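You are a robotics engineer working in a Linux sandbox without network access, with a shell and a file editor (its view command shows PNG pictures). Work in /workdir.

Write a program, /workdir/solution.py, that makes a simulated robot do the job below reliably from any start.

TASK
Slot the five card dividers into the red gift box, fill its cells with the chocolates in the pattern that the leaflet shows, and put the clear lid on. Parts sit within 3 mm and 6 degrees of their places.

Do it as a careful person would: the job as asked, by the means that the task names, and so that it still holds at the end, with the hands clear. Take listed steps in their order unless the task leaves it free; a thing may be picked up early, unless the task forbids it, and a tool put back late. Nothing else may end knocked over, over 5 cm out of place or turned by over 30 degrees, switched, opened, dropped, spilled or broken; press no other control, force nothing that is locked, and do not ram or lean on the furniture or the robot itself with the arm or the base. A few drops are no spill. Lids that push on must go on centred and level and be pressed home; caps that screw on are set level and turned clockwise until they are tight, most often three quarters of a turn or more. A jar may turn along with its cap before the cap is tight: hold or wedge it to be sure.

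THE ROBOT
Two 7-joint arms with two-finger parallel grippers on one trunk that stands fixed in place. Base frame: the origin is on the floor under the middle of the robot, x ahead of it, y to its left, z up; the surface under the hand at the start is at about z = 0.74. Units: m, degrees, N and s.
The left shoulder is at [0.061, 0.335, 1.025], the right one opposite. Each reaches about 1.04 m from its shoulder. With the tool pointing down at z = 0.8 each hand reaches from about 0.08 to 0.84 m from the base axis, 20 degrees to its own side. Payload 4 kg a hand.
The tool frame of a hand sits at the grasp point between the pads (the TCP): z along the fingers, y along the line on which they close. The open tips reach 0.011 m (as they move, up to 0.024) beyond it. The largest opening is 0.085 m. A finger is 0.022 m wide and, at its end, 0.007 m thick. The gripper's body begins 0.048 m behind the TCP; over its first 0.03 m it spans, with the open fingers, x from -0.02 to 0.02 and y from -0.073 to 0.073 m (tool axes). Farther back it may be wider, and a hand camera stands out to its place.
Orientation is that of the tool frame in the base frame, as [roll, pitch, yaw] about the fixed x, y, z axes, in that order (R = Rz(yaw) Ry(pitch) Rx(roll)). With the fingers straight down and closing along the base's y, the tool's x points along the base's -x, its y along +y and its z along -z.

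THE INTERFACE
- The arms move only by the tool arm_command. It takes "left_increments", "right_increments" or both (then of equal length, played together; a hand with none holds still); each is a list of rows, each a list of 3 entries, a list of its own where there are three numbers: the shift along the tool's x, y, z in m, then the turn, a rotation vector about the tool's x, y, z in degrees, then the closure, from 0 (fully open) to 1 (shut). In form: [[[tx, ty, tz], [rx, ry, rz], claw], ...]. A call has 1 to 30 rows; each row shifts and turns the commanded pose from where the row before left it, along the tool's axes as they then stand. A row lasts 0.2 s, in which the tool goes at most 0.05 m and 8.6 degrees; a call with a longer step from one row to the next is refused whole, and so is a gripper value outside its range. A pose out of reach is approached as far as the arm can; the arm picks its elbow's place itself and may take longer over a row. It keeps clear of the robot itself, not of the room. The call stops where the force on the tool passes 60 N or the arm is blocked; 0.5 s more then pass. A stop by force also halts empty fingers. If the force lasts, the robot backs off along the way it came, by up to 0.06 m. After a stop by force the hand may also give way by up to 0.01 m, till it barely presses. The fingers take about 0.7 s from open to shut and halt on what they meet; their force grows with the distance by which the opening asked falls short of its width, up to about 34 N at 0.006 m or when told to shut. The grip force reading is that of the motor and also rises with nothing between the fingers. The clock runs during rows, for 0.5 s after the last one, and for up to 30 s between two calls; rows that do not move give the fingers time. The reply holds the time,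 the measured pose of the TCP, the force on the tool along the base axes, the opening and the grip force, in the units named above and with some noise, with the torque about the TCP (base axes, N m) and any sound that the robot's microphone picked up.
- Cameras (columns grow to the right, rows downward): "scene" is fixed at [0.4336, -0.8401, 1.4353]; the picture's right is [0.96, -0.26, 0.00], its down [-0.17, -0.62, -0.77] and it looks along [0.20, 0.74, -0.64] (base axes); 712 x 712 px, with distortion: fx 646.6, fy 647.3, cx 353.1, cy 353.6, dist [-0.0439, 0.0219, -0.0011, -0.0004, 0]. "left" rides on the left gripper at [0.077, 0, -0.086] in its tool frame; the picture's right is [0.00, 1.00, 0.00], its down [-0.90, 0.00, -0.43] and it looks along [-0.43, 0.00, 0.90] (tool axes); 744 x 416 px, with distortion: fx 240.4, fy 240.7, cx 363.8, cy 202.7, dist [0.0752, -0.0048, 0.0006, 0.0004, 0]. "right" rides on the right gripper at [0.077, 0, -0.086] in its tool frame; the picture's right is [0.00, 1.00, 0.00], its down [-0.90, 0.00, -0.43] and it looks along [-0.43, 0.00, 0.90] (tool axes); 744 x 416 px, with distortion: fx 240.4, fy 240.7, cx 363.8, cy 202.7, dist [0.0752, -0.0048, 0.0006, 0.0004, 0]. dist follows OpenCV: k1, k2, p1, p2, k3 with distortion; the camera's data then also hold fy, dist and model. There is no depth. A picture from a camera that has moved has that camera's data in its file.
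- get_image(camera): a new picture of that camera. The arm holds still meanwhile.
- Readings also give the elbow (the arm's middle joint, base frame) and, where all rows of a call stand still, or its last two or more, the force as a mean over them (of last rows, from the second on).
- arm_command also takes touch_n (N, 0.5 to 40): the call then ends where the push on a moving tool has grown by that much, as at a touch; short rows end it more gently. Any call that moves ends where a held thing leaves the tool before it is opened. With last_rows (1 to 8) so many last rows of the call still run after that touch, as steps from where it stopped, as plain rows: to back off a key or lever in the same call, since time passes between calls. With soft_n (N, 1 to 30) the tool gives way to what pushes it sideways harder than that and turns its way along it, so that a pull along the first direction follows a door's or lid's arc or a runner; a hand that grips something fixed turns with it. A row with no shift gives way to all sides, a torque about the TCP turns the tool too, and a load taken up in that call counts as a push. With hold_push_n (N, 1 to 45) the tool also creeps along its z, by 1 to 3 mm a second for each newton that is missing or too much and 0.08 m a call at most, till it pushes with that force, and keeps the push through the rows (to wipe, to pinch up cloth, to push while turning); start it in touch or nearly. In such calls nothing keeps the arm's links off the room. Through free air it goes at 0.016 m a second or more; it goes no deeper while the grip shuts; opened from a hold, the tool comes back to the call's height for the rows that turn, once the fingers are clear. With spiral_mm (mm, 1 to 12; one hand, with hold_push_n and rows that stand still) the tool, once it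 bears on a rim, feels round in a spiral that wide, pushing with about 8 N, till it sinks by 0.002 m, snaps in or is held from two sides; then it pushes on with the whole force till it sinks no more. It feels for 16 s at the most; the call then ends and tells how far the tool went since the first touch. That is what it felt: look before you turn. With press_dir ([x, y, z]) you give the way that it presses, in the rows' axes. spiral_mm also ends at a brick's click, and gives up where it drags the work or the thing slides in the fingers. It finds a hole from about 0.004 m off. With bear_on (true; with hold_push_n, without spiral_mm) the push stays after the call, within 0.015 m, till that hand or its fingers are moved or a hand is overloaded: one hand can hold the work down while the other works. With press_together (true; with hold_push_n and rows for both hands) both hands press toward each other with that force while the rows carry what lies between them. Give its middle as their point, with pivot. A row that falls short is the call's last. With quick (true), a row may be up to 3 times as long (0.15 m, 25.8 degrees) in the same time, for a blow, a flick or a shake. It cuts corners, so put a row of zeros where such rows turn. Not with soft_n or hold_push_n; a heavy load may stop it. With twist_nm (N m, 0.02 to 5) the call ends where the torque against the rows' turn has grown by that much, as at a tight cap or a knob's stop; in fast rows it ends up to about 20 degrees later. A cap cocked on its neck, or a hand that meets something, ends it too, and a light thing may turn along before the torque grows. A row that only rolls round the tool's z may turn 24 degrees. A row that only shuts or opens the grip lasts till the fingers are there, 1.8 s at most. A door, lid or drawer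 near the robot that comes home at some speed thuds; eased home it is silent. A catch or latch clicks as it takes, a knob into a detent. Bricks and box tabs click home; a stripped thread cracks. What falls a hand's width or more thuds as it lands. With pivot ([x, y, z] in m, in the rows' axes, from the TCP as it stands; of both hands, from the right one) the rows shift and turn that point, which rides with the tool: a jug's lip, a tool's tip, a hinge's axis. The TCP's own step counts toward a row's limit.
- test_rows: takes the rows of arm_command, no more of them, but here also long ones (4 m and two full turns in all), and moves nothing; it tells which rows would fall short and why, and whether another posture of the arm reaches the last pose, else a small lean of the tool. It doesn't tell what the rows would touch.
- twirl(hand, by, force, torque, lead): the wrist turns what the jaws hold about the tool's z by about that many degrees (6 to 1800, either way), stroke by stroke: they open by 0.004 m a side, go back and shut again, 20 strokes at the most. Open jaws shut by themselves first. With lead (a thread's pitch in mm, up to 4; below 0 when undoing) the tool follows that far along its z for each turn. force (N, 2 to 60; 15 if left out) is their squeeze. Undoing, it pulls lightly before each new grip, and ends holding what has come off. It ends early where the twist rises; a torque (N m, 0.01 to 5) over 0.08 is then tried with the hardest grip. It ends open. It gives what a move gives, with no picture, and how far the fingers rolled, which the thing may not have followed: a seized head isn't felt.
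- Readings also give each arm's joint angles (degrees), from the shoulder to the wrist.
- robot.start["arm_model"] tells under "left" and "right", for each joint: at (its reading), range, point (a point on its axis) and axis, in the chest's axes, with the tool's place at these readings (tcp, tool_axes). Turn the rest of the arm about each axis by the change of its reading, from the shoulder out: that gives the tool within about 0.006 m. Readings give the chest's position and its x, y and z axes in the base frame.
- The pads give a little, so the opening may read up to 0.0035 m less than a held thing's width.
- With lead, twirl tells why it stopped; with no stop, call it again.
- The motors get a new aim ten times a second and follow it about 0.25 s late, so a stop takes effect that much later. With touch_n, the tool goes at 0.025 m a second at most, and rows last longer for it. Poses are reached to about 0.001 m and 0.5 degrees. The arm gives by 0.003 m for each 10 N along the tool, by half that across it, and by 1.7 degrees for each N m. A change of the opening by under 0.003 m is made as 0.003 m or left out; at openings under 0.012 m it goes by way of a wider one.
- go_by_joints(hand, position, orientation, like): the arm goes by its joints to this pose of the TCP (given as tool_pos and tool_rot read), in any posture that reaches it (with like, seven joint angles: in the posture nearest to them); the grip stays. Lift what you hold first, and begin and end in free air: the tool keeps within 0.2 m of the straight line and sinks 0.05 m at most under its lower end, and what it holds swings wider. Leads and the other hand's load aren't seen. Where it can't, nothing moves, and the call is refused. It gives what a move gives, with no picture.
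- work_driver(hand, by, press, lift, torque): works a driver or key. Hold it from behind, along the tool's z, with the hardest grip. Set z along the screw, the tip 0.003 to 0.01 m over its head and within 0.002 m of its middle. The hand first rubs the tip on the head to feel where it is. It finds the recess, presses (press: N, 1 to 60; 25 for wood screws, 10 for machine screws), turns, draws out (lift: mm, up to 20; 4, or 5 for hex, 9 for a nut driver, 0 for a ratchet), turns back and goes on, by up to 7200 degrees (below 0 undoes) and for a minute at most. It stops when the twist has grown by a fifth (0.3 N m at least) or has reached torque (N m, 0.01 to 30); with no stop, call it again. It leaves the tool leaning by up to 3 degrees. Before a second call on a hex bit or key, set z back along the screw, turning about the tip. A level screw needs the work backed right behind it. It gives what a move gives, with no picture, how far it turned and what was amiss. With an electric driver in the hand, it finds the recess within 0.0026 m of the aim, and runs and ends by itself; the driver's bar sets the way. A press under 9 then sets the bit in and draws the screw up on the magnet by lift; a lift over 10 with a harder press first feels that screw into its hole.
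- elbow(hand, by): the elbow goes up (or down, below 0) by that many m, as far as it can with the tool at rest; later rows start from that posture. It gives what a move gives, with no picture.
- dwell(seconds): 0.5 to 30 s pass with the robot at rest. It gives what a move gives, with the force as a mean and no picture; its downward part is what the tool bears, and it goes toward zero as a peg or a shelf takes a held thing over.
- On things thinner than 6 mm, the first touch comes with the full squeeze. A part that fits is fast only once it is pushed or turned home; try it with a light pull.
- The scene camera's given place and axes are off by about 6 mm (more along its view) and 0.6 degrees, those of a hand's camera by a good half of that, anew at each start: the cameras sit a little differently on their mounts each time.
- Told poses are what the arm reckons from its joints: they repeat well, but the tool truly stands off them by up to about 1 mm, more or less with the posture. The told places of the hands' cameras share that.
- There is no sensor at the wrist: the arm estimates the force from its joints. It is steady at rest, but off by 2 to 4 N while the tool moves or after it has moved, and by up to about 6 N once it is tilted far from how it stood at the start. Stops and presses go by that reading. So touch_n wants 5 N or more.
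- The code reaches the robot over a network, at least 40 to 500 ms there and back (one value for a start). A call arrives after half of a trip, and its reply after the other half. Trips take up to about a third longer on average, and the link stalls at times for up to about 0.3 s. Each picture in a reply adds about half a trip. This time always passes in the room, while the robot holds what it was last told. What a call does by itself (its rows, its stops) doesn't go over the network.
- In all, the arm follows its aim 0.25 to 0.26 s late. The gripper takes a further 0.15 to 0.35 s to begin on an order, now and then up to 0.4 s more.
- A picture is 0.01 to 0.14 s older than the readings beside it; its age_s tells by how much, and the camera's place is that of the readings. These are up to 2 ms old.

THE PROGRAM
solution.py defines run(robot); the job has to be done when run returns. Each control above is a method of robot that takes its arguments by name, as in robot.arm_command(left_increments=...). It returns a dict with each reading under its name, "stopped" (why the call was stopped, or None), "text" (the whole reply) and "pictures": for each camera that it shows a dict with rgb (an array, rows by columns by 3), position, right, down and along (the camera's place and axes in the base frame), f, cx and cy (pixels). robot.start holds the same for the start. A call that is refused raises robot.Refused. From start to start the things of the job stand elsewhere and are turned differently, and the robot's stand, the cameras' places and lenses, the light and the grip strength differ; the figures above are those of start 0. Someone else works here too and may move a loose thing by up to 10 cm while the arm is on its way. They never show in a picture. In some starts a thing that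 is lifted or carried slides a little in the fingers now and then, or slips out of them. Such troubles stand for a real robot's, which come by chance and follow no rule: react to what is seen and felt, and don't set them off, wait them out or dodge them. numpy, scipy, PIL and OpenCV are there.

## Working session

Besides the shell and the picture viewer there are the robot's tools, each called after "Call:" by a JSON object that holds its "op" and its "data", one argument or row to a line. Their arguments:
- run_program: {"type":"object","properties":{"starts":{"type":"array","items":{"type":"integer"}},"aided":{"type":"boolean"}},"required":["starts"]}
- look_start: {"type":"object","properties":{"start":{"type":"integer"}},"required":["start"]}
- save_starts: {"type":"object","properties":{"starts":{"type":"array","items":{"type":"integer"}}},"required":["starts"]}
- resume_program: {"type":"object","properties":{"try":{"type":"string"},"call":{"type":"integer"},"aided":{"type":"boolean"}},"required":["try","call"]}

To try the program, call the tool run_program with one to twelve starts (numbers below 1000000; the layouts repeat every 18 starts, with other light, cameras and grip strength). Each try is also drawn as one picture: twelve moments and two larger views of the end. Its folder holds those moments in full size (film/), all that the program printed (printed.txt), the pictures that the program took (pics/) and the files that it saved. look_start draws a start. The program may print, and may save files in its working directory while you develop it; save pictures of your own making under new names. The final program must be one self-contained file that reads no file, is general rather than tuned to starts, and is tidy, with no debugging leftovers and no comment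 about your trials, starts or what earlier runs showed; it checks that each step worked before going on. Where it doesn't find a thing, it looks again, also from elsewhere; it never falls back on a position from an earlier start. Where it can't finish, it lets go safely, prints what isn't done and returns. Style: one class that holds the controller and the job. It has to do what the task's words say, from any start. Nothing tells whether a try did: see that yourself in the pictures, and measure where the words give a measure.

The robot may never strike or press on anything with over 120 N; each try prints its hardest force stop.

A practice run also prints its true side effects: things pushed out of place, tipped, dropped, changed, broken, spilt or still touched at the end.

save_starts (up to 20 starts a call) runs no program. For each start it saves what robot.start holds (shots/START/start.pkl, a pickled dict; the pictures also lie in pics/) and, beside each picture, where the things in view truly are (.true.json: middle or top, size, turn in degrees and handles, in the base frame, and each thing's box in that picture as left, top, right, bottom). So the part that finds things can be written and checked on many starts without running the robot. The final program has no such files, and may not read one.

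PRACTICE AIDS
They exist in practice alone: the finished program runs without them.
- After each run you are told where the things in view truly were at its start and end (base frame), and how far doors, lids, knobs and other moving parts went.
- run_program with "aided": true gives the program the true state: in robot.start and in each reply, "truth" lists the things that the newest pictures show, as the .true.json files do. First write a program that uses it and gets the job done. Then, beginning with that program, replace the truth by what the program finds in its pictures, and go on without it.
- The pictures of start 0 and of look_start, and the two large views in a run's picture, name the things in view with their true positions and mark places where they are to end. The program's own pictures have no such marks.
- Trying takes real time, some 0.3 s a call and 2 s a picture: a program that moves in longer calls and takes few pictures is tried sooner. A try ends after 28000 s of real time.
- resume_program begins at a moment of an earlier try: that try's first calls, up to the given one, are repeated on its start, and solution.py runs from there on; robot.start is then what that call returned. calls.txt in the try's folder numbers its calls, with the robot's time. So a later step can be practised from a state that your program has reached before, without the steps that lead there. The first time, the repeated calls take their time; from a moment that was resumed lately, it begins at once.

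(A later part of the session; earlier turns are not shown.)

View /workdir/v/a.jpg

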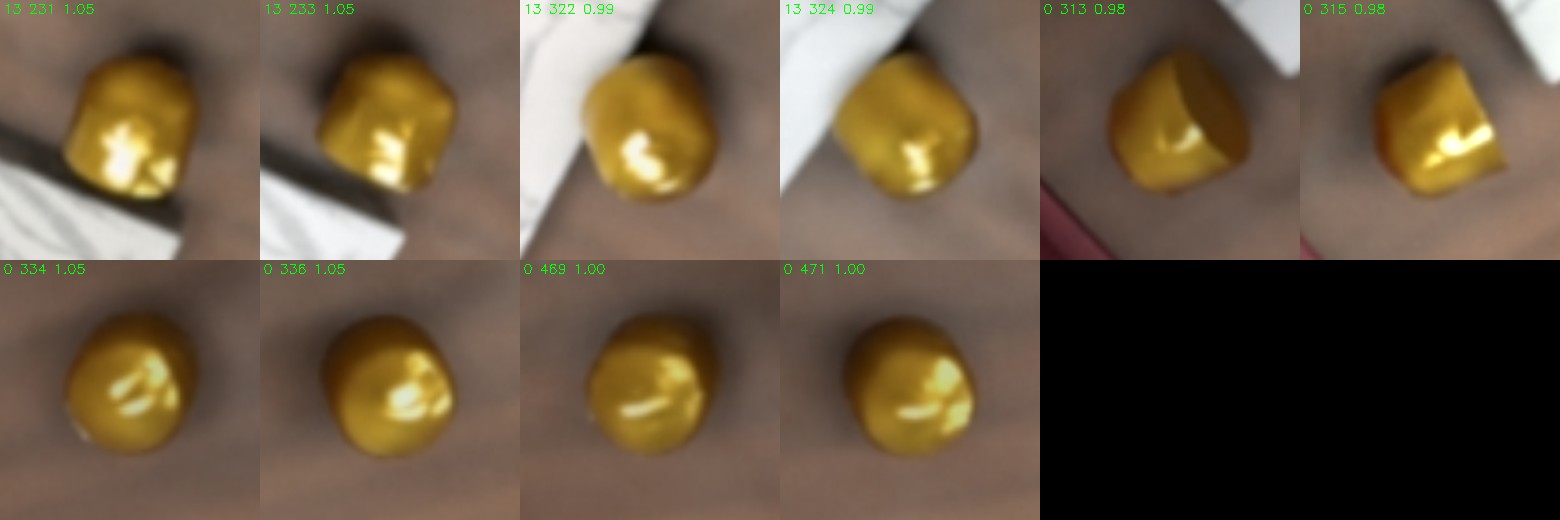

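```bash
cd /workdir; wc -l src/*.py; cat src/a_head.py src/b_view.py
```

```text
   67 src/a_head.py
  137 src/b_view.py
  110 src/c_box.py
  168 src/d_choc.py
   72 src/e_bars.py
   65 src/f_leaflet.py
   93 src/g_plan.py
  625 src/h_job.py
 1337 total
"""Fills a gift box: five card dividers, twelve chocolates as on the leaflet, and the lid."""
from contextlib import suppress
from itertools import product
from types import SimpleNamespace

import cv2
import numpy as np
from scipy.ndimage import gaussian_filter1d
from scipy.optimize import least_squares
from scipy.spatial.transform import Rotation

# The robot. Lengths are in metres and angles in degrees throughout.
SHOULDER = {'left': np.array([0.061, 0.335, 1.025]), 'right': np.array([0.061, -0.335, 1.025])}
SIDE = {'left': 1, 'right': -1}
UPPER_ARM, FOREARM, HAND = 0.421, 0.314, 0.3095
FULL_OPENING = 0.0853
FINGER_WIDTH = 0.022

# The things. Heights count from the table.
TABLE = 0.74
SLAB, CLUTTER = 0.012, 0.038    # the marble slab, and the tallest thing that lies about
TABLE_RGB = np.array([127.0, 100.0, 83.0])
PURPLE = np.array([0.77, -2.0, 1.23])    # a blend of r, g, b that is zero on wood and on grey
BOX_INSIDE = np.array([0.080, 0.060])
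BOX_OUTSIDE = np.array([0.0827, 0.0627])
BOX_FLANGE = np.array([0.0905, 0.0705])
BOX_FLOOR, BOX_RIM = 0.004, 0.022
CELLS = np.array([(x, y, BOX_FLOOR) for y in (0.04, 0, -0.04) for x in (-0.06, -0.02, 0.02, 0.06)])
UP = np.array([0.0, 0.0, 1.0])


# ---------------------------------------------------------------- geometry

def unit(v):
    return v / np.linalg.norm(v, axis=-1, keepdims=True)


def heading(yaw):
    """The level unit vector at this yaw."""
    return np.array([np.cos(np.radians(yaw)), np.sin(np.radians(yaw)), 0.0])


def yaw_of(v):
    return np.degrees(np.arctan2(v[1], v[0]))


def wrap(angle, period=360):
    return (angle + period / 2) % period - period / 2


def turned(yaw):
    """The axes of a thing that stands upright at this yaw."""
    return np.column_stack([heading(yaw), heading(yaw + 90), UP])


def tool_axes(yaw, tilt=0.0):
    """Fingers down, the camera behind them looking toward yaw; tilt swings the tips that way."""
    c, s = np.cos(np.radians(tilt)), np.sin(np.radians(tilt))
    return turned(yaw) @ np.array([[-c, 0, s], [0, 1, 0], [-s, 0, -c]])


def tip_reach(opening):
    """How far the fingertips stand beyond the tool point."""
    return np.interp(opening, [0.017, 0.029, 0.038, 0.051, 0.068, 0.085],
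                     [0.0242, 0.0237, 0.0227, 0.0205, 0.0167, 0.0106])


# ---------------------------------------------------------------- pictures

def make_view(picture, tool_pos, tool_rot, opening, mount):
    """A picture, levelled on the table's colour, with its camera and the pixels the hand hides."""
    rgb = picture['rgb'].astype(np.float32)
    coarse = rgb[::3, ::3].reshape(-1, 3)
    r, g, b = coarse.T
    wood = (r > 1.12 * g) & (r < 1.6 * g) & (g > 1.03 * b) & (g < 1.6 * b) & (g > 35)
    if wood.sum() > 500:
        rgb *= (TABLE_RGB / np.median(coarse[wood], axis=0)).astype(np.float32)
    axes = np.column_stack([picture['right'], picture['down'], picture['along']])
    view = SimpleNamespace(
        rgb=rgb, told=(np.array(picture['position']), Rotation.from_matrix(axes).as_matrix()),
        focal=np.array([picture['f'], picture.get('fy', picture['f'])]),
        centre=np.array([picture['cx'], picture['cy']]),
        dist=np.array(picture.get('dist', np.zeros(5)), float))
    set_mount(view, mount)

    view.clear = np.ones(rgb.shape[:2], np.float32)
    tip, gap = tip_reach(opening), opening / 2
    parts = [[(0.016, -0.022, 0.022, -0.053), (0.034, -0.036, 0.036, -0.069)]]
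    for side in (-1, 1):
        pad = (0.011, side * gap, side * (gap + 0.008), tip)
        heel = (0.012, side * gap, side * (gap + 0.016), tip - 0.038)
        joint = (0.016, side * (gap + 0.002), side * (gap + 0.028), tip - 0.046)
        root = (0.020, side * 0.011, side * (gap / 4 + 0.055), -0.068)
        parts += [[pad, heel], [joint, root]]
    for part in parts:
        corners = [(sign * x, y, z) for x, *ys, z in part for y in ys for sign in (-1, 1)]
        pixels = project(view, np.array(corners) @ tool_rot.T + tool_pos)
        cv2.fillConvexPoly(view.clear, cv2.convexHull(np.int32(np.round(pixels))), 0)
    return view


def set_mount(view, mount):
    """Corrects the told camera pose by a shift and a rotation vector in the camera's axes."""
    position, axes = view.told
    view.eye = position + axes @ mount[:3]
    view.axes = axes @ Rotation.from_rotvec(mount[3:]).as_matrix()


def project(view, points):
    q = (points - view.eye) @ view.axes
    depth = np.maximum(q[..., 2], 1e-3)
    x, y = q[..., 0] / depth, q[..., 1] / depth
    r2 = np.minimum(x * x + y * y, 4.0)
    k1, k2, p1, p2, k3 = view.dist
    bend = 1 + r2 * (k1 + r2 * (k2 + r2 * k3))
    bent = np.stack([x * bend + 2 * p1 * x * y + p2 * (r2 + 2 * x * x),
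                     y * bend + 2 * p2 * x * y + p1 * (r2 + 2 * y * y)], axis=-1)
    return np.clip(bent * view.focal + view.centre, -2e4, 2e4)


def on_level(view, pixels, z):
    """Where the rays through these pixels meet the level plane at z."""
    (fx, fy), (cx, cy) = view.focal, view.centre
    matrix = np.array([[fx, 0, cx], [0, fy, cy], [0, 0, 1]])
    flat = cv2.undistortPoints(np.reshape(pixels, (-1, 1, 2)).astype(float), matrix, view.dist)[:, 0]
    rays = np.column_stack([flat, np.ones(len(flat))]) @ view.axes.T
    return view.eye + rays * ((z - view.eye[2]) / np.minimum(rays[:, 2:], -1e-3))


def sample(image, pixels):
    grid = pixels.reshape(len(pixels), -1, 2).astype(np.float32)
    values = cv2.remap(image, grid[..., 0], grid[..., 1], cv2.INTER_LINEAR)
    return values.reshape(pixels.shape[:-1] + image.shape[2:])


def colours_at(view, points):
    """The colours seen at these points, and how freely each is seen (0 to 1)."""
    pixels = project(view, points)
    return sample(view.rgb, pixels), sample(view.clear, pixels)


def ramp(x, none, full):
    return np.clip((x - none) / (full - none), 0, 1)


def likeness(rgb, kind):
    """How much each colour is that of this kind of thing, from 0 to 1."""
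    r, g, b = np.moveaxis(rgb + 3, -1, 0)
    warm, blue = np.log(r / g), np.log(b / g)
    purple = warm + 1.26 * blue    # zero on wood and on grey, below zero on yellow
    if kind == 'red':
        return ramp(purple, 0.16, 0.36) * ramp(r, 25, 40)
    if kind == 'pink':
        return ramp(purple, 0.22, 0.5) * ramp(r, 55, 85)
    if kind == 'berry':
        return ramp(warm, 0.8, 1.15)
    if kind == 'gold':
        return ramp(purple, -0.3, -0.8) * ramp(r, 30, 50)
    if kind == 'yellow':
        return ramp(rgb @ PURPLE, -8, -32)
    if kind == 'white':
        return ramp(purple, -0.04, -0.13) * ramp(warm, 0.2, 0.13) * ramp(g, 80, 130) * ramp(purple, -0.55, -0.35)
    if kind == 'dark':
        return ramp(g, 78, 50) * ramp(purple, 0.45, 0.3) * ramp(purple, -0.6, -0.3)
    if kind == 'pale':
        return ramp(warm, 0.2, 0.1) * ramp(g, 110, 150) * ramp(purple, -0.45, -0.3)
    if kind == 'marble':
        return ramp(abs(purple), 0.12, 0.06) * ramp(warm, 0.12, 0.06) * ramp(g, 60, 80)
    return ramp(abs(purple), 0.16, 0.09) * ramp(warm, 0.05, 0.12) * ramp(g, 38, 55) * ramp(g, 190, 160)


PLAN_STEP = 0.002
PLAN = np.dstack(np.meshgrid(np.arange(0.2, 1.05, PLAN_STEP), np.arange(-0.62, 0.62, PLAN_STEP)))


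def plan_of(views, kind, z):
    """The table from above: the likeness to a kind at height z, and where it was seen at all."""
    points = np.dstack([PLAN, np.full(PLAN.shape[:2], z)])
    total, weight = 0, 0
    for view in views:
        rgb, clear = colours_at(view, points)
        steep = clear * ramp(unit(view.eye - points)[..., 2], 0.42, 1.0) ** 2
        total, weight = total + steep * likeness(rgb, kind), weight + steep
    return np.float32(total / np.maximum(weight, 1e-6)), np.float32(weight > 1e-4)


def best_match(plan, stencil):
    """The place, yaw and score at which stencil(along, across) answers most on the plan."""
    span = np.arange(-55, 56) * PLAN_STEP
    grid = np.dstack(np.meshgrid(span, span))
    found = []
    for yaw in range(0, 180, 4):
        along, across = np.moveaxis(abs(grid @ turned(yaw)[:2, :2]), -1, 0)
        answer = cv2.filter2D(plan, -1, np.float32(stencil(along, across)), borderType=cv2.BORDER_CONSTANT)
        _, score, _, (col, row) = cv2.minMaxLoc(answer)
        found.append((score, *PLAN[row, col], yaw))
    score, *pose = max(found)
    return np.array(pose), score


def share(mask):
    return mask / mask.sum()
```

```bash
cd /workdir; cat src/d_choc.py
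```

```text
# ---------------------------------------------------------------- chocolates

def dome(radius, shoulder, top, squareness=2.0):
    """A profile of (radius, height) pairs in mm: an upright side, rounded off from the shoulder on."""
    t = np.linspace(0, np.pi / 2, 7)
    rounded = np.clip([np.cos(t), np.sin(t)], 0, 1) ** (2 / squareness)
    return [(radius, 0), *zip(radius * rounded[0], shoulder + (top - shoulder) * rounded[1])]


def lathe(profile):
    """The points of a turned profile, about the middle of a chocolate."""
    return np.array([heading(a) * r + UP * h for r, h in profile for a in range(0, 360, 15)]) / 1e3 - UP * MIDDLE


MIDDLE, RADIUS = 0.0115, 0.0137
BODY = {'dark': lathe(dome(13.7, 12, 23.5)), 'gold': lathe(dome(13.3, 13, 23, 2.6)),
        'pink': lathe([(13.6, 0), (13.6, 18.5), (12, 20.3)]),
        'white': lathe([(13, 8.5)] + dome(13.3, 11, 24.2)[1:])}
BERRY = lathe([(4.2, 20.3), (3, 22)])
CUP = lathe([(11, 0), (13.4, 8.5)])
TRUST = {'dark': (0.4, 8, 4), 'pink': (1, 4, 3), 'white': (1, 4, 0), 'gold': (1, 4, 0)}
LEAST_SCORE = {'dark': 0.35, 'pink': 0.75, 'white': 0.2, 'gold': 0.65}
PATCH_STEP = 0.0005
LEANS = np.array([heading(a) * np.sin(t) + UP * np.cos(t) for t in np.radians(np.arange(0, 181, 15))
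                  for a in np.linspace(0, 360, max(1, int(24 * np.sin(t))), endpoint=False)])


def rough_chocolates(views):
    """Everything in these pictures that may be a chocolate, the likeliest first."""
    span = np.arange(-13, 14) * PLAN_STEP
    away = np.hypot(*np.meshgrid(span, span))
    found = []
    for view, kind in product(views, BODY):
        plan, seen = plan_of([view], kind, TABLE + 0.017)
        core, ring = (cv2.filter2D(np.dstack([plan, seen]), -1, np.float32(share(mask)))
                      for mask in (away < 0.011, abs(away - 0.023) < 0.003))
        score = (core[..., 0] - 2 * ring[..., 0]) * (ring[..., 1] > 0.75) * (core[..., 1] > 0.95)
        peaks = (score > 0.35) & (score == cv2.dilate(score, np.ones((13, 13))))
        for row, col in np.argwhere(peaks):
            weights = plan[max(row - 9, 0):row + 10, max(col - 9, 0):col + 10]
            places = PLAN[max(row - 9, 0):row + 10, max(col - 9, 0):col + 10]
            middle = np.append(np.tensordot(weights, places, 2) / weights.sum(), TABLE + 0.017)
            found.append(SimpleNamespace(kind=kind, middle=middle, score=score[row, col] * unit(view.eye - middle)[2]))
    kept = []
    for spot in sorted(found, key=lambda spot: -spot.score):
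        if all(np.linalg.norm(spot.middle - other.middle) > 0.022 for other in kept):
            kept.append(spot)
    return kept


def disc(size):
    return cv2.getStructuringElement(cv2.MORPH_ELLIPSE, (size, size))


def filled(mask):
    """The convex hull of the mask's biggest piece."""
    pieces = cv2.findContours(np.uint8(mask), cv2.RETR_EXTERNAL, cv2.CHAIN_APPROX_SIMPLE)[0]
    hull = np.zeros(mask.shape, np.float32)
    return cv2.fillConvexPoly(hull, cv2.convexHull(max(pieces, key=cv2.contourArea)), 1) if pieces else hull


def chocolate_patch(view, kind, middle, reach):
    """A square-on close-up round a point: evidence for a chocolate's body, outline and topping."""
    sight = unit(middle - view.eye)
    across = unit(np.cross(view.axes[:, 1], sight))
    axes = np.column_stack([across, np.cross(sight, across), sight])
    half = 40 + round(reach / PATCH_STEP)
    grid = np.dstack(np.meshgrid(*[np.arange(-half, half + 1) * PATCH_STEP] * 2))
    rgb, clear = colours_at(view, middle + grid @ axes[:, :2].T)
    topping = (likeness(rgb, 'berry') - 0.15) * (kind == 'pink')
    if kind == 'dark':
        lines = cv2.morphologyEx(rgb, cv2.MORPH_TOPHAT, disc(7)) @ [1, 0, -1]
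        topping = ramp(lines, 6, max(16, 0.6 * lines.max()))
        rgb = cv2.morphologyEx(rgb, cv2.MORPH_OPEN, disc(9))
    body = likeness(rgb, kind)
    if kind == 'white':
        body = np.maximum(body, filled(body > 0.5) * ramp(rgb[..., 1], 120, 140))
    else:
        body = np.maximum(body, cv2.erode(filled(body > 0.5), disc(7)) * (kind != 'pink'))

    smooth = cv2.GaussianBlur(np.log(rgb + 25), (0, 0), 1.0)
    outward = unit(grid + 1e-9)
    slope = np.gradient(smooth, axis=1) * outward[..., :1] + np.gradient(smooth, axis=0) * outward[..., 1:]
    outline = np.maximum(slope.sum(-1), 0) if kind == 'dark' else np.linalg.norm(slope, axis=-1)
    outline /= np.maximum(cv2.dilate(outline, np.ones((7, 7))), 0.08)
    evidence = np.dstack([2 * body - 1, outline - 0.4, topping]) * clear[..., None] * TRUST[kind]
    return np.float32(evidence), axes, np.linalg.norm(middle - view.eye)


def chocolate_stencil(kind, axis, axes, distance):
    """What that evidence should be for a chocolate whose top points along axis."""
    side = unit(np.cross(axis, [1.0, 0.013, 0.007]))
    turn = np.column_stack([side, np.cross(axis, side), axis]).T @ axes
    facing = -turn[2, 2]

    def drawn(part):
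        q = part @ turn
        hull = cv2.convexHull(np.int32((q[:, :2] / (1 + q[:, 2:] / distance) / PATCH_STEP * 0.985 + 40) * 16))
        return cv2.fillConvexPoly(np.zeros((81, 81), np.float32), hull, 1, shift=4)

    body = drawn(BODY[kind])
    if kind == 'white' and facing < 0:
        body *= 1 - drawn(CUP)
    outline = np.hypot(*np.gradient(body))
    if kind == 'dark':
        x, y = np.meshgrid(*[np.arange(-40, 41) * PATCH_STEP / RADIUS] * 2)
        normal = np.dstack([x, y, -np.sqrt(np.maximum(1 - x * x - y * y, 0))])
        topping = body * (normal @ turn[2] - 0.6)
    else:
        topping = drawn(BERRY) * (facing > 0.05)
    return np.float32(np.dstack([body, outline, topping]) / (np.pi * (RADIUS / PATCH_STEP) ** 2))


def match_chocolate(views, kind, middle, leans, shifts):
    """The best score and middle for each lean, among the shifts of the given middle."""
    reach = np.linalg.norm(shifts, axis=1).max() + PATCH_STEP
    scores = np.zeros((len(leans), len(shifts)))
    for view in views:
        evidence, axes, distance = chocolate_patch(view, kind, middle, reach)
        pixels = (shifts @ axes[:, :2] / PATCH_STEP + (len(evidence) - 81) / 2)[:, None]
        for row, axis in zip(scores, leans):
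            answer = cv2.matchTemplate(evidence, chocolate_stencil(kind, axis, axes, distance), cv2.TM_CCORR)
            row += sample(answer, pixels)[:, 0] / len(views)
    return scores.max(1), middle + shifts[scores.argmax(1)]


def lattice(reach, step, axes=np.eye(3)):
    span = np.arange(-round(reach / step), round(reach / step) + 1) * step
    return np.array(list(product(span, repeat=len(axes)))) @ axes


def fit_chocolate(views, kind, middle):
    """The middle, axis and score of a chocolate that several pictures show near this point."""
    for reach, step in ((0.014, 0.001), (0.004, 0.0005)):
        middle = match_chocolate(views, kind, middle, [UP], lattice(reach, step))[1][0]
    scores, middles = match_chocolate(views, kind, middle, LEANS, lattice(0.005, 0.0005))
    best = np.argmax(scores)
    leans = np.vstack([UP, unit(LEANS[best] + lattice(0.15, 0.15))])
    middle = middles[best]
    scores, middles = match_chocolate(views, kind, middle, leans, lattice(0.003, 0.00025))
    best = np.argmax(scores) if scores.max() > scores[0] + 0.075 else 0
    return SimpleNamespace(kind=kind, middle=middles[best], axis=leans[best], score=scores[best])


def find_truffle(view, middle):
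    """A white truffle on the cream floor, by its dark rim: its middle and how distinct the rim is."""
    shifts = lattice(0.008, 0.0005, np.eye(3)[:2])
    rings = np.array([[heading(a) * r for a in range(0, 360, 10)] for r in (0.0115, 0.0133, 0.0141)])
    light = np.log(colours_at(view, middle + shifts[:, None, None] + rings)[0].sum(-1) + 10)
    fall = np.clip(light[:, 0] - light[:, 1:].min(1), -0.1, 0.35)
    weights = np.exp(60 * fall.mean(1))
    return middle + weights @ shifts / weights.sum(), np.percentile(fall[weights.argmax()], 30)


def cell_content(view, cell):
    """The chocolate that a picture from above shows in a cell, or None."""
    middle, found = cell + UP * MIDDLE, []
    for kind in ('dark', 'pink', 'gold'):
        (score,), (place,) = match_chocolate([view], kind, middle, [UP], lattice(0.009, 0.00025, np.eye(3)[:2]))
        found.append((score - LEAST_SCORE[kind] * 0.8, kind, place, score))
    margin, kind, place, score = max(found, key=lambda f: f[0])
    if margin < 0:
        place, rim = find_truffle(view, middle)
        note('rim', rim)
        return SimpleNamespace(kind='white', middle=place, upright=True) if rim > 0.12 else None
    leaning = match_chocolate([view], kind, place, LEANS[LEANS[:, 2] < 0.8], lattice(0.003, 0.0005, np.eye(3)[:2]))[0]
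    note('content', kind, score, leaning.max() - score)
    return SimpleNamespace(kind=kind, middle=place, upright=leaning.max() < score + 0.08)
```

```bash
cd /workdir; sed -n 1,330p src/h_job.py
```

```text
# ---------------------------------------------------------------- the job

HOVER = TABLE + 0.10
PARK = {'left': (0.28, 0.52, 1.02, 200, 0), 'right': (0.28, -0.52, 1.02, -200, 0)}
SURVEY = {'left': [(0.40, 0.15, 1.02, 10, 0), (0.55, 0.08, 1.02, 0, 0), (0.66, 0.28, 1.02, 20, 5)],
          'right': [(0.40, -0.18, 1.02, -10, 0), (0.55, -0.2, 1.02, -15, 0), (0.66, -0.2, 1.0, -15, 10)]}
READING = [(0.70, y, z, -20, 25) for y, z in ((-0.32, 0.95), (-0.45, 0.95), (-0.2, 0.95), (-0.32, 1.0))]
PINCH, WIDE = 0.026, 0.044    # the opening on a chocolate, and on the way down to it
SQUEEZE = 0.022    # the opening asked for: it holds every kind, and dents none
TIPS_UNDER_MIDDLE = {'dark': 0.003, 'pink': 0.004, 'white': 0.005, 'gold': 0.003}
CROWN = {'dark': 0.020, 'pink': 0.027, 'white': 0.020, 'gold': 0.022}    # the width that stands above the rim
PLAY = 0.0025
NUDGES = ((0, 0, 0), (0.0012, 0, 0), (-0.0012, 0, 0), (0, 0.0012, 0), (0, -0.0012, 0))


class GiftBoxJob:
    """Drives one arm at a time through the job, and looks before and after every step."""

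    def __init__(self, robot):
        self.robot = robot
        self.reading = robot.start
        self.hand = 'right'
        self.claw = {hand: 0.0 for hand in SIDE}
        self.mount = {}
        self.surveys = {}
        self.tried = []    # places that have been dealt with since the surveys were made
        self.box = self.leaflet = None
        self.pushes = [0] * len(CELLS)
        self.to_do = ['the dividers', 'the chocolates', 'the lid']

    # ------------------------------------------------------------ moving

    def command(self, rows, **options):
        """Plays the rows on the working hand; tells why they were stopped, if they were."""
        for first in range(0, len(rows), 30):
            self.reading = self.robot.arm_command(**{self.hand + '_increments': rows[first:first + 30]}, **options)
            if self.reading['stopped']:
                break
        return self.reading['stopped']

    def read(self, name):
        return np.array(self.reading[f'{self.hand}_{name}'])

    def axes(self):
        return Rotation.from_euler('xyz', self.read('tool_rot'), degrees=True).as_matrix()

    def pose(self):
        place, axes = self.read('tool_pos'), self.axes()
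        wound = yaw_of(place - SHOULDER[self.hand]) + SIDE[self.hand] * (180 - self.read('joint angles')[6])
        yaw = wound + wrap(yaw_of(axes[:, 1]) - 90 - wound)
        return np.array([*place, yaw, np.degrees(np.arctan2(-axes[2, 0], -axes[2, 2]))])

    def move(self, goal, step=0.045):
        """Goes straight to the goal, also when a slip of the held thing ends a call on the way."""
        for _ in range(3):
            stop = self.command(way_rows(self.hand, self.pose(), self.axes(), goal, self.claw[self.hand], step))
            if not stop:
                return
            if 'held thing' not in stop:
                raise RuntimeError('the arm met something on its way')

    def shift(self, by, step=0.045, **options):
        """Moves by this much in the base frame, without turning."""
        count = int(np.linalg.norm(by) / step) + 1
        row = [(np.array(by) @ self.axes() / count).tolist(), [0, 0, 0], self.claw[self.hand]]
        return self.command([row] * count, **options)

    def rise(self):
        for _ in range(3):
            if self.pose()[2] > HOVER - 0.012 or not self.shift(UP * (HOVER - self.pose()[2]), step=0.02):
                return

    def travel(self, goal):
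        """Goes to the goal by way of a height at which nothing is in the way."""
        if np.linalg.norm((goal - self.pose())[:2]) > 0.012 or np.abs(goal - self.pose())[3:].max() > 12:
            self.rise()
            self.move(raised(goal, HOVER))
            if goal[2] >= HOVER:
                return
        self.move(goal)

    def settle(self, goal):
        """Takes up the last bit by which the hand stands off the goal."""
        for _ in range(3):
            miss = abs(goal - self.pose())
            if miss[:2].max() < 0.00055 and miss[3:].max() < 0.35:
                return
            self.move(goal)

    def lower(self, z, force=6, step=0.004):
        """Goes down to z; true if a touch stops the hand first."""
        return bool(self.shift(UP * (z - self.pose()[2]), step=step, touch_n=force))

    def jaws(self, opening):
        claw = float(np.clip(1 - opening / FULL_OPENING, 0, 1))
        if claw != self.claw[self.hand]:
            self.claw[self.hand] = claw
            self.command([[[0, 0, 0], [0, 0, 0], claw]])

    def holds(self, width):
        squeezing = self.read('opening') > FULL_OPENING * (1 - self.claw[self.hand]) + 0.001
        return squeezing and max(width - 0.006, width / 2) < self.read('opening') < width + 0.008

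    def park(self):
        self.travel(np.array(PARK[self.hand], float))

    def use(self, hand):
        """Makes this the working hand, with the other out of its way and its camera calibrated."""
        if hand != self.hand:
            self.park()
            self.hand = hand
        if hand not in self.mount:
            self.calibrate()

    # ------------------------------------------------------------ looking

    def look(self, pose=None):
        if pose is not None:
            self.travel(np.array(pose, float))
        picture = self.robot.get_image(camera=self.hand)['pictures'][self.hand]
        return make_view(picture, self.read('tool_pos'), self.axes(), self.read('opening'),
                         self.mount.get(self.hand, np.zeros(6)))

    def survey(self, offset=0.0):
        """Takes new pictures of the working hand's side of the table."""
        self.surveys[self.hand] = [self.look(np.add(pose, [offset, offset, 0, 0, 0])) for pose in SURVEY[self.hand]]
        self.tried = [place for place in self.tried if place[1] * SIDE[self.hand] < -0.1]
        return self.surveys[self.hand]

    def overview(self):
        return [view for views in self.surveys.values() for view in views]

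    def search(self, spot, side, hint):
        """Yields the hint, then what spot(views) finds; surveys anew, from elsewhere, when that runs out."""
        if hint is not None:
            yield hint
        other = 'left' if side == 'right' else 'right'
        for hand, offset in ((None, 0), (side, 0.02), (other, 0.02), (side, -0.05)):
            if hand:
                self.use(hand)
                self.jaws(FULL_OPENING)
                self.survey(offset)
            for place in spot(self.overview()):
                known = any(np.linalg.norm(place[:2] - old[:2]) < 0.016 for old in self.tried)
                if not (known or beyond(self.box, BOX_OUTSIDE, place) < 0.003
                        or self.leaflet and behind_sheet(self.leaflet, place[:3])):
                    self.tried.append(place[:3])
                    yield place

    def calibrate(self):
        """Finds the box, and from three views of it how the working hand's camera sits on its mount."""
        for offset in (0.0, 0.03, -0.05, 0.0):
            box = rough_box(self.survey(offset))
            box = self.box if box is None else box
            if box is None:
                continue
            bearing = yaw_of(box[:3] - SHOULDER[self.hand])
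            yaws = bearing + SIDE[self.hand] * np.array([30, 105, 180])
            views = [self.look([*(box[:3] + 0.03 * heading(yaw) + 0.11 * UP), yaw, 0]) for yaw in yaws]
            box, mount = fit_mount(views, box)
            if box is not None:
                self.mount[self.hand] = mount
                self.keep_box(box)
                for view in self.surveys[self.hand]:
                    set_mount(view, mount)
                return
        raise RuntimeError('the box was not found')

    def keep_box(self, box):
        if self.box is not None:
            box[3] = self.box[3] + wrap(box[3] - self.box[3], 180)
        self.box = box

    def see_box(self, view):
        """Brings the box's pose up to date; false if it took more than this picture to find it."""
        for reaches in ((12, 6, 3, 2), (3, 2)):
            box = fit_box(view, self.box, reaches)
            if box is not None:
                self.keep_box(box)
                return True
        for offset in (None, 0.0, 0.04):
            box = rough_box([view] if offset is None else self.survey(offset))
            if box is not None:
                view = self.look(np.array([*box[:2], HOVER, *self.view_of(box[:3])[3:]]))
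                box = fit_box(view, box, (20, 12, 6, 3, 2))
            if box is not None:
                self.keep_box(box)
                return False
        raise RuntimeError('the box was lost from sight')

    def approach(self, pose):
        """Stops just above a pose over the box; gives it trued to the box as seen from there, or None."""
        above, before = np.array([0, 0, 0.025, 0, 0]), self.box
        self.travel(pose + above)
        if not self.see_box(self.look()):
            return None
        error = in_box(self.box, (pose[:3] - before[:3]) @ turned(before[3])) - pose[:3]
        if np.linalg.norm(error) > 0.008:
            return None
        pose = pose + [*error[:2], 0, 0, 0]
        self.settle(pose + above)
        return pose

    def stance(self, point, hand=None):
        """The most upright way to put the fingertips at a point, turning the hand as little as may be."""
        hand = hand or self.hand
        now = self.pose()[3] if hand == self.hand else PARK[hand][3]
        for tilt in sorted(range(-35, 26, 5), key=abs):
            poses = [reachable(hand, hand_pose(point, now + turn, tilt, PINCH)) for turn in range(0, 360, 15)]
            if poses := [pose for pose in poses if pose is not None]:
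                return min(poses, key=lambda pose: abs(pose[3] - now))
        return None

    def view_of(self, point):
        """A pose that has the camera about straight over a point."""
        pose = self.stance(point)
        yaw, tilt = self.pose()[3:] if pose is None else pose[3:]
        camera = tool_axes(yaw, tilt) @ [0.077, 0, -0.086]
        return np.array([*(point - camera * np.clip(1 + tilt / 30, 0, 1))[:2], HOVER, yaw, tilt])

    def read_pattern(self):
        self.use('right')
        self.jaws(FULL_OPENING)
        readings = [read_leaflet(view) for view in self.surveys['right']]
        for pose in READING:
            self.leaflet = read_leaflet(self.look(pose))
            if self.leaflet and any(other and other.pattern == self.leaflet.pattern for other in readings):
                return
            readings.append(self.leaflet)
        raise RuntimeError('the leaflet could not be read')

    # ------------------------------------------------------------ dividers and lid

    def slot_pose(self, bar, slot):
        x, y, yaw = slot
        return np.append(in_box(self.box, [x, y, bar.seat]), self.box[3] + yaw)

    def bar_grip(self, bar, pose, slot):
        """The hand and pose that can take a bar from where it lies to its slot with the least lean."""
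        goal, grips = self.slot_pose(bar, slot), []
        for hand, tilt, turn in product(SIDE, range(-36, 31, 3), range(0, 360, 15 if bar is RIBBON else 180)):
            corner = FINGER_WIDTH / 2 * abs(np.sin(np.radians(tilt)))
            down = UP * (bar.bite - corner * (1 if bar is RIBBON else 0.6))
            pick = reachable(hand, hand_pose(pose[:3] - down, pose[3] + turn, tilt, bar.jaws[1]))
            if pick is None:
                continue
            for flip in (0, 180):
                put = reachable(hand, hand_pose(goal[:3] - down, goal[3] + turn + flip, tilt, bar.jaws[1]))
                if put is not None:
                    cost = abs(tilt) + 8 * (hand != self.hand) + abs(wrap(turn, 90)) / 10 + abs(put[3] - pick[3]) / 100
                    grips.append((cost, hand, pick))
        return min(grips, key=lambda grip: grip[0])[1:] if grips else (None, None)

    def take_bar(self, bar, slot, hint):
        """Finds a bar and lifts it; gives where it lay, and the hand's pose in the bar's frame."""
        for pose in self.search(lambda views: rough_bars(views, bar), 'left', hint):
            for reach in (0.012, 0.005, 0.005):
                hand, grip = self.bar_grip(bar, pose, slot)
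                if hand is None:
                    break
                self.use(hand)
                self.jaws(FULL_OPENING)
                seen = trace_bar(self.look(backed(grip, bar.stand_off)), bar, pose, reach)
                note('lying', bar.name, seen and seen.pose * [1e3, 1e3, 1e3, 1], seen and seen.whole, seen and seen.excess * 1e3)
                if not seen or seen.whole and abs(seen.excess) > 0.012:
                    break
                moved, pose = np.linalg.norm((seen.pose - pose)[:2]), seen.pose
                if moved < 0.004 and self.grip_bar(bar, self.bar_grip(bar, pose, slot)[1]):
                    hold = np.append((self.pose()[:3] - pose[:3]) @ turned(pose[3]), self.pose()[3:] - [pose[3], 0])
                    self.rise()
                    return pose, hold
        raise RuntimeError(f'no {bar.name} was found that could be taken')

    def grip_bar(self, bar, grip):
        self.jaws(bar.jaws[0])
        self.travel(raised(grip, grip[2] + 0.025))
        self.settle(raised(grip, grip[2] + 0.025))
        if self.lower(grip[2]):
            note('touch', (self.pose()[2] - grip[2]) * 1e3)
            self.shift(UP * 0.002)
        if self.pose()[2] < grip[2] + 0.005:
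            self.jaws(0)
            note('bite', bar.name, self.read('opening') * 1e3, grip)
            if self.holds(bar.jaws[1]):
                return True
            self.jaws(bar.jaws[0])
        self.rise()
        return False

    def carry_pose(self, goal, hold):
        """The hand's pose that has the held bar at the goal, either way round; None if out of reach."""
        poses = [reachable(self.hand, np.array([*in_box(end, hold[:3]), end[3] + hold[3], hold[4]]), 0.012)
                 for end in (goal, goal + [0, 0, 0, 180])]
        now = self.pose()[3]
        return min((pose for pose in poses if pose is not None), key=lambda pose: abs(pose[3] - now), default=None)

    def line_up(self, bar, slot, hold, nudge):
        """Brings the held bar just over its slot; gives the hand's height when it is home, or None."""
        for looks in range(7):
            goal = self.slot_pose(bar, slot)
            home = self.carry_pose(np.append(in_box(goal, nudge), goal[3]), hold)
            if home is None:
                return None
            over = raised(home, home[2] + 0.03)
            miss = abs(over - self.pose())
            self.travel(over)
            self.settle(over)
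            if not self.holds(bar.jaws[1]):
                return None
            if looks and miss[:3].max() < 0.0025 and miss[3] < 1.5:
                return home[2]
            view, hand = self.look(), self.pose()
            frame = np.append(hand[:3] - turned(hand[3] - hold[3]) @ hold[:3], hand[3] - hold[3])
            seen = trace_bar(view, bar, frame, 0.006)
            note('held', bar.name, seen and (seen.pose - frame) * [1e3, 1e3, 1e3, 1], seen and seen.whole, seen and seen.excess * 1e3)
            if seen:
                hold[:3], hold[3] = (hand[:3] - seen.pose[:3]) @ turned(seen.pose[3]), hand[3] - seen.pose[3]
            self.see_box(view)
        return None

    def slot_in(self, bar, slot, hold):
        """Lowers the held bar into its slot and presses it home; false if it will not go in."""
        for nudge in NUDGES:
            home = self.line_up(bar, slot, hold, nudge)
            if home is None:
                return False
            self.lower(home - 0.003)
            note('seat', bar.name, (self.pose()[2] - home) * 1e3, self.read('ft_force'))
            if self.pose()[2] < home + 0.0065:
                self.lower(home - 0.01, bar.press, step=0.001)
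```

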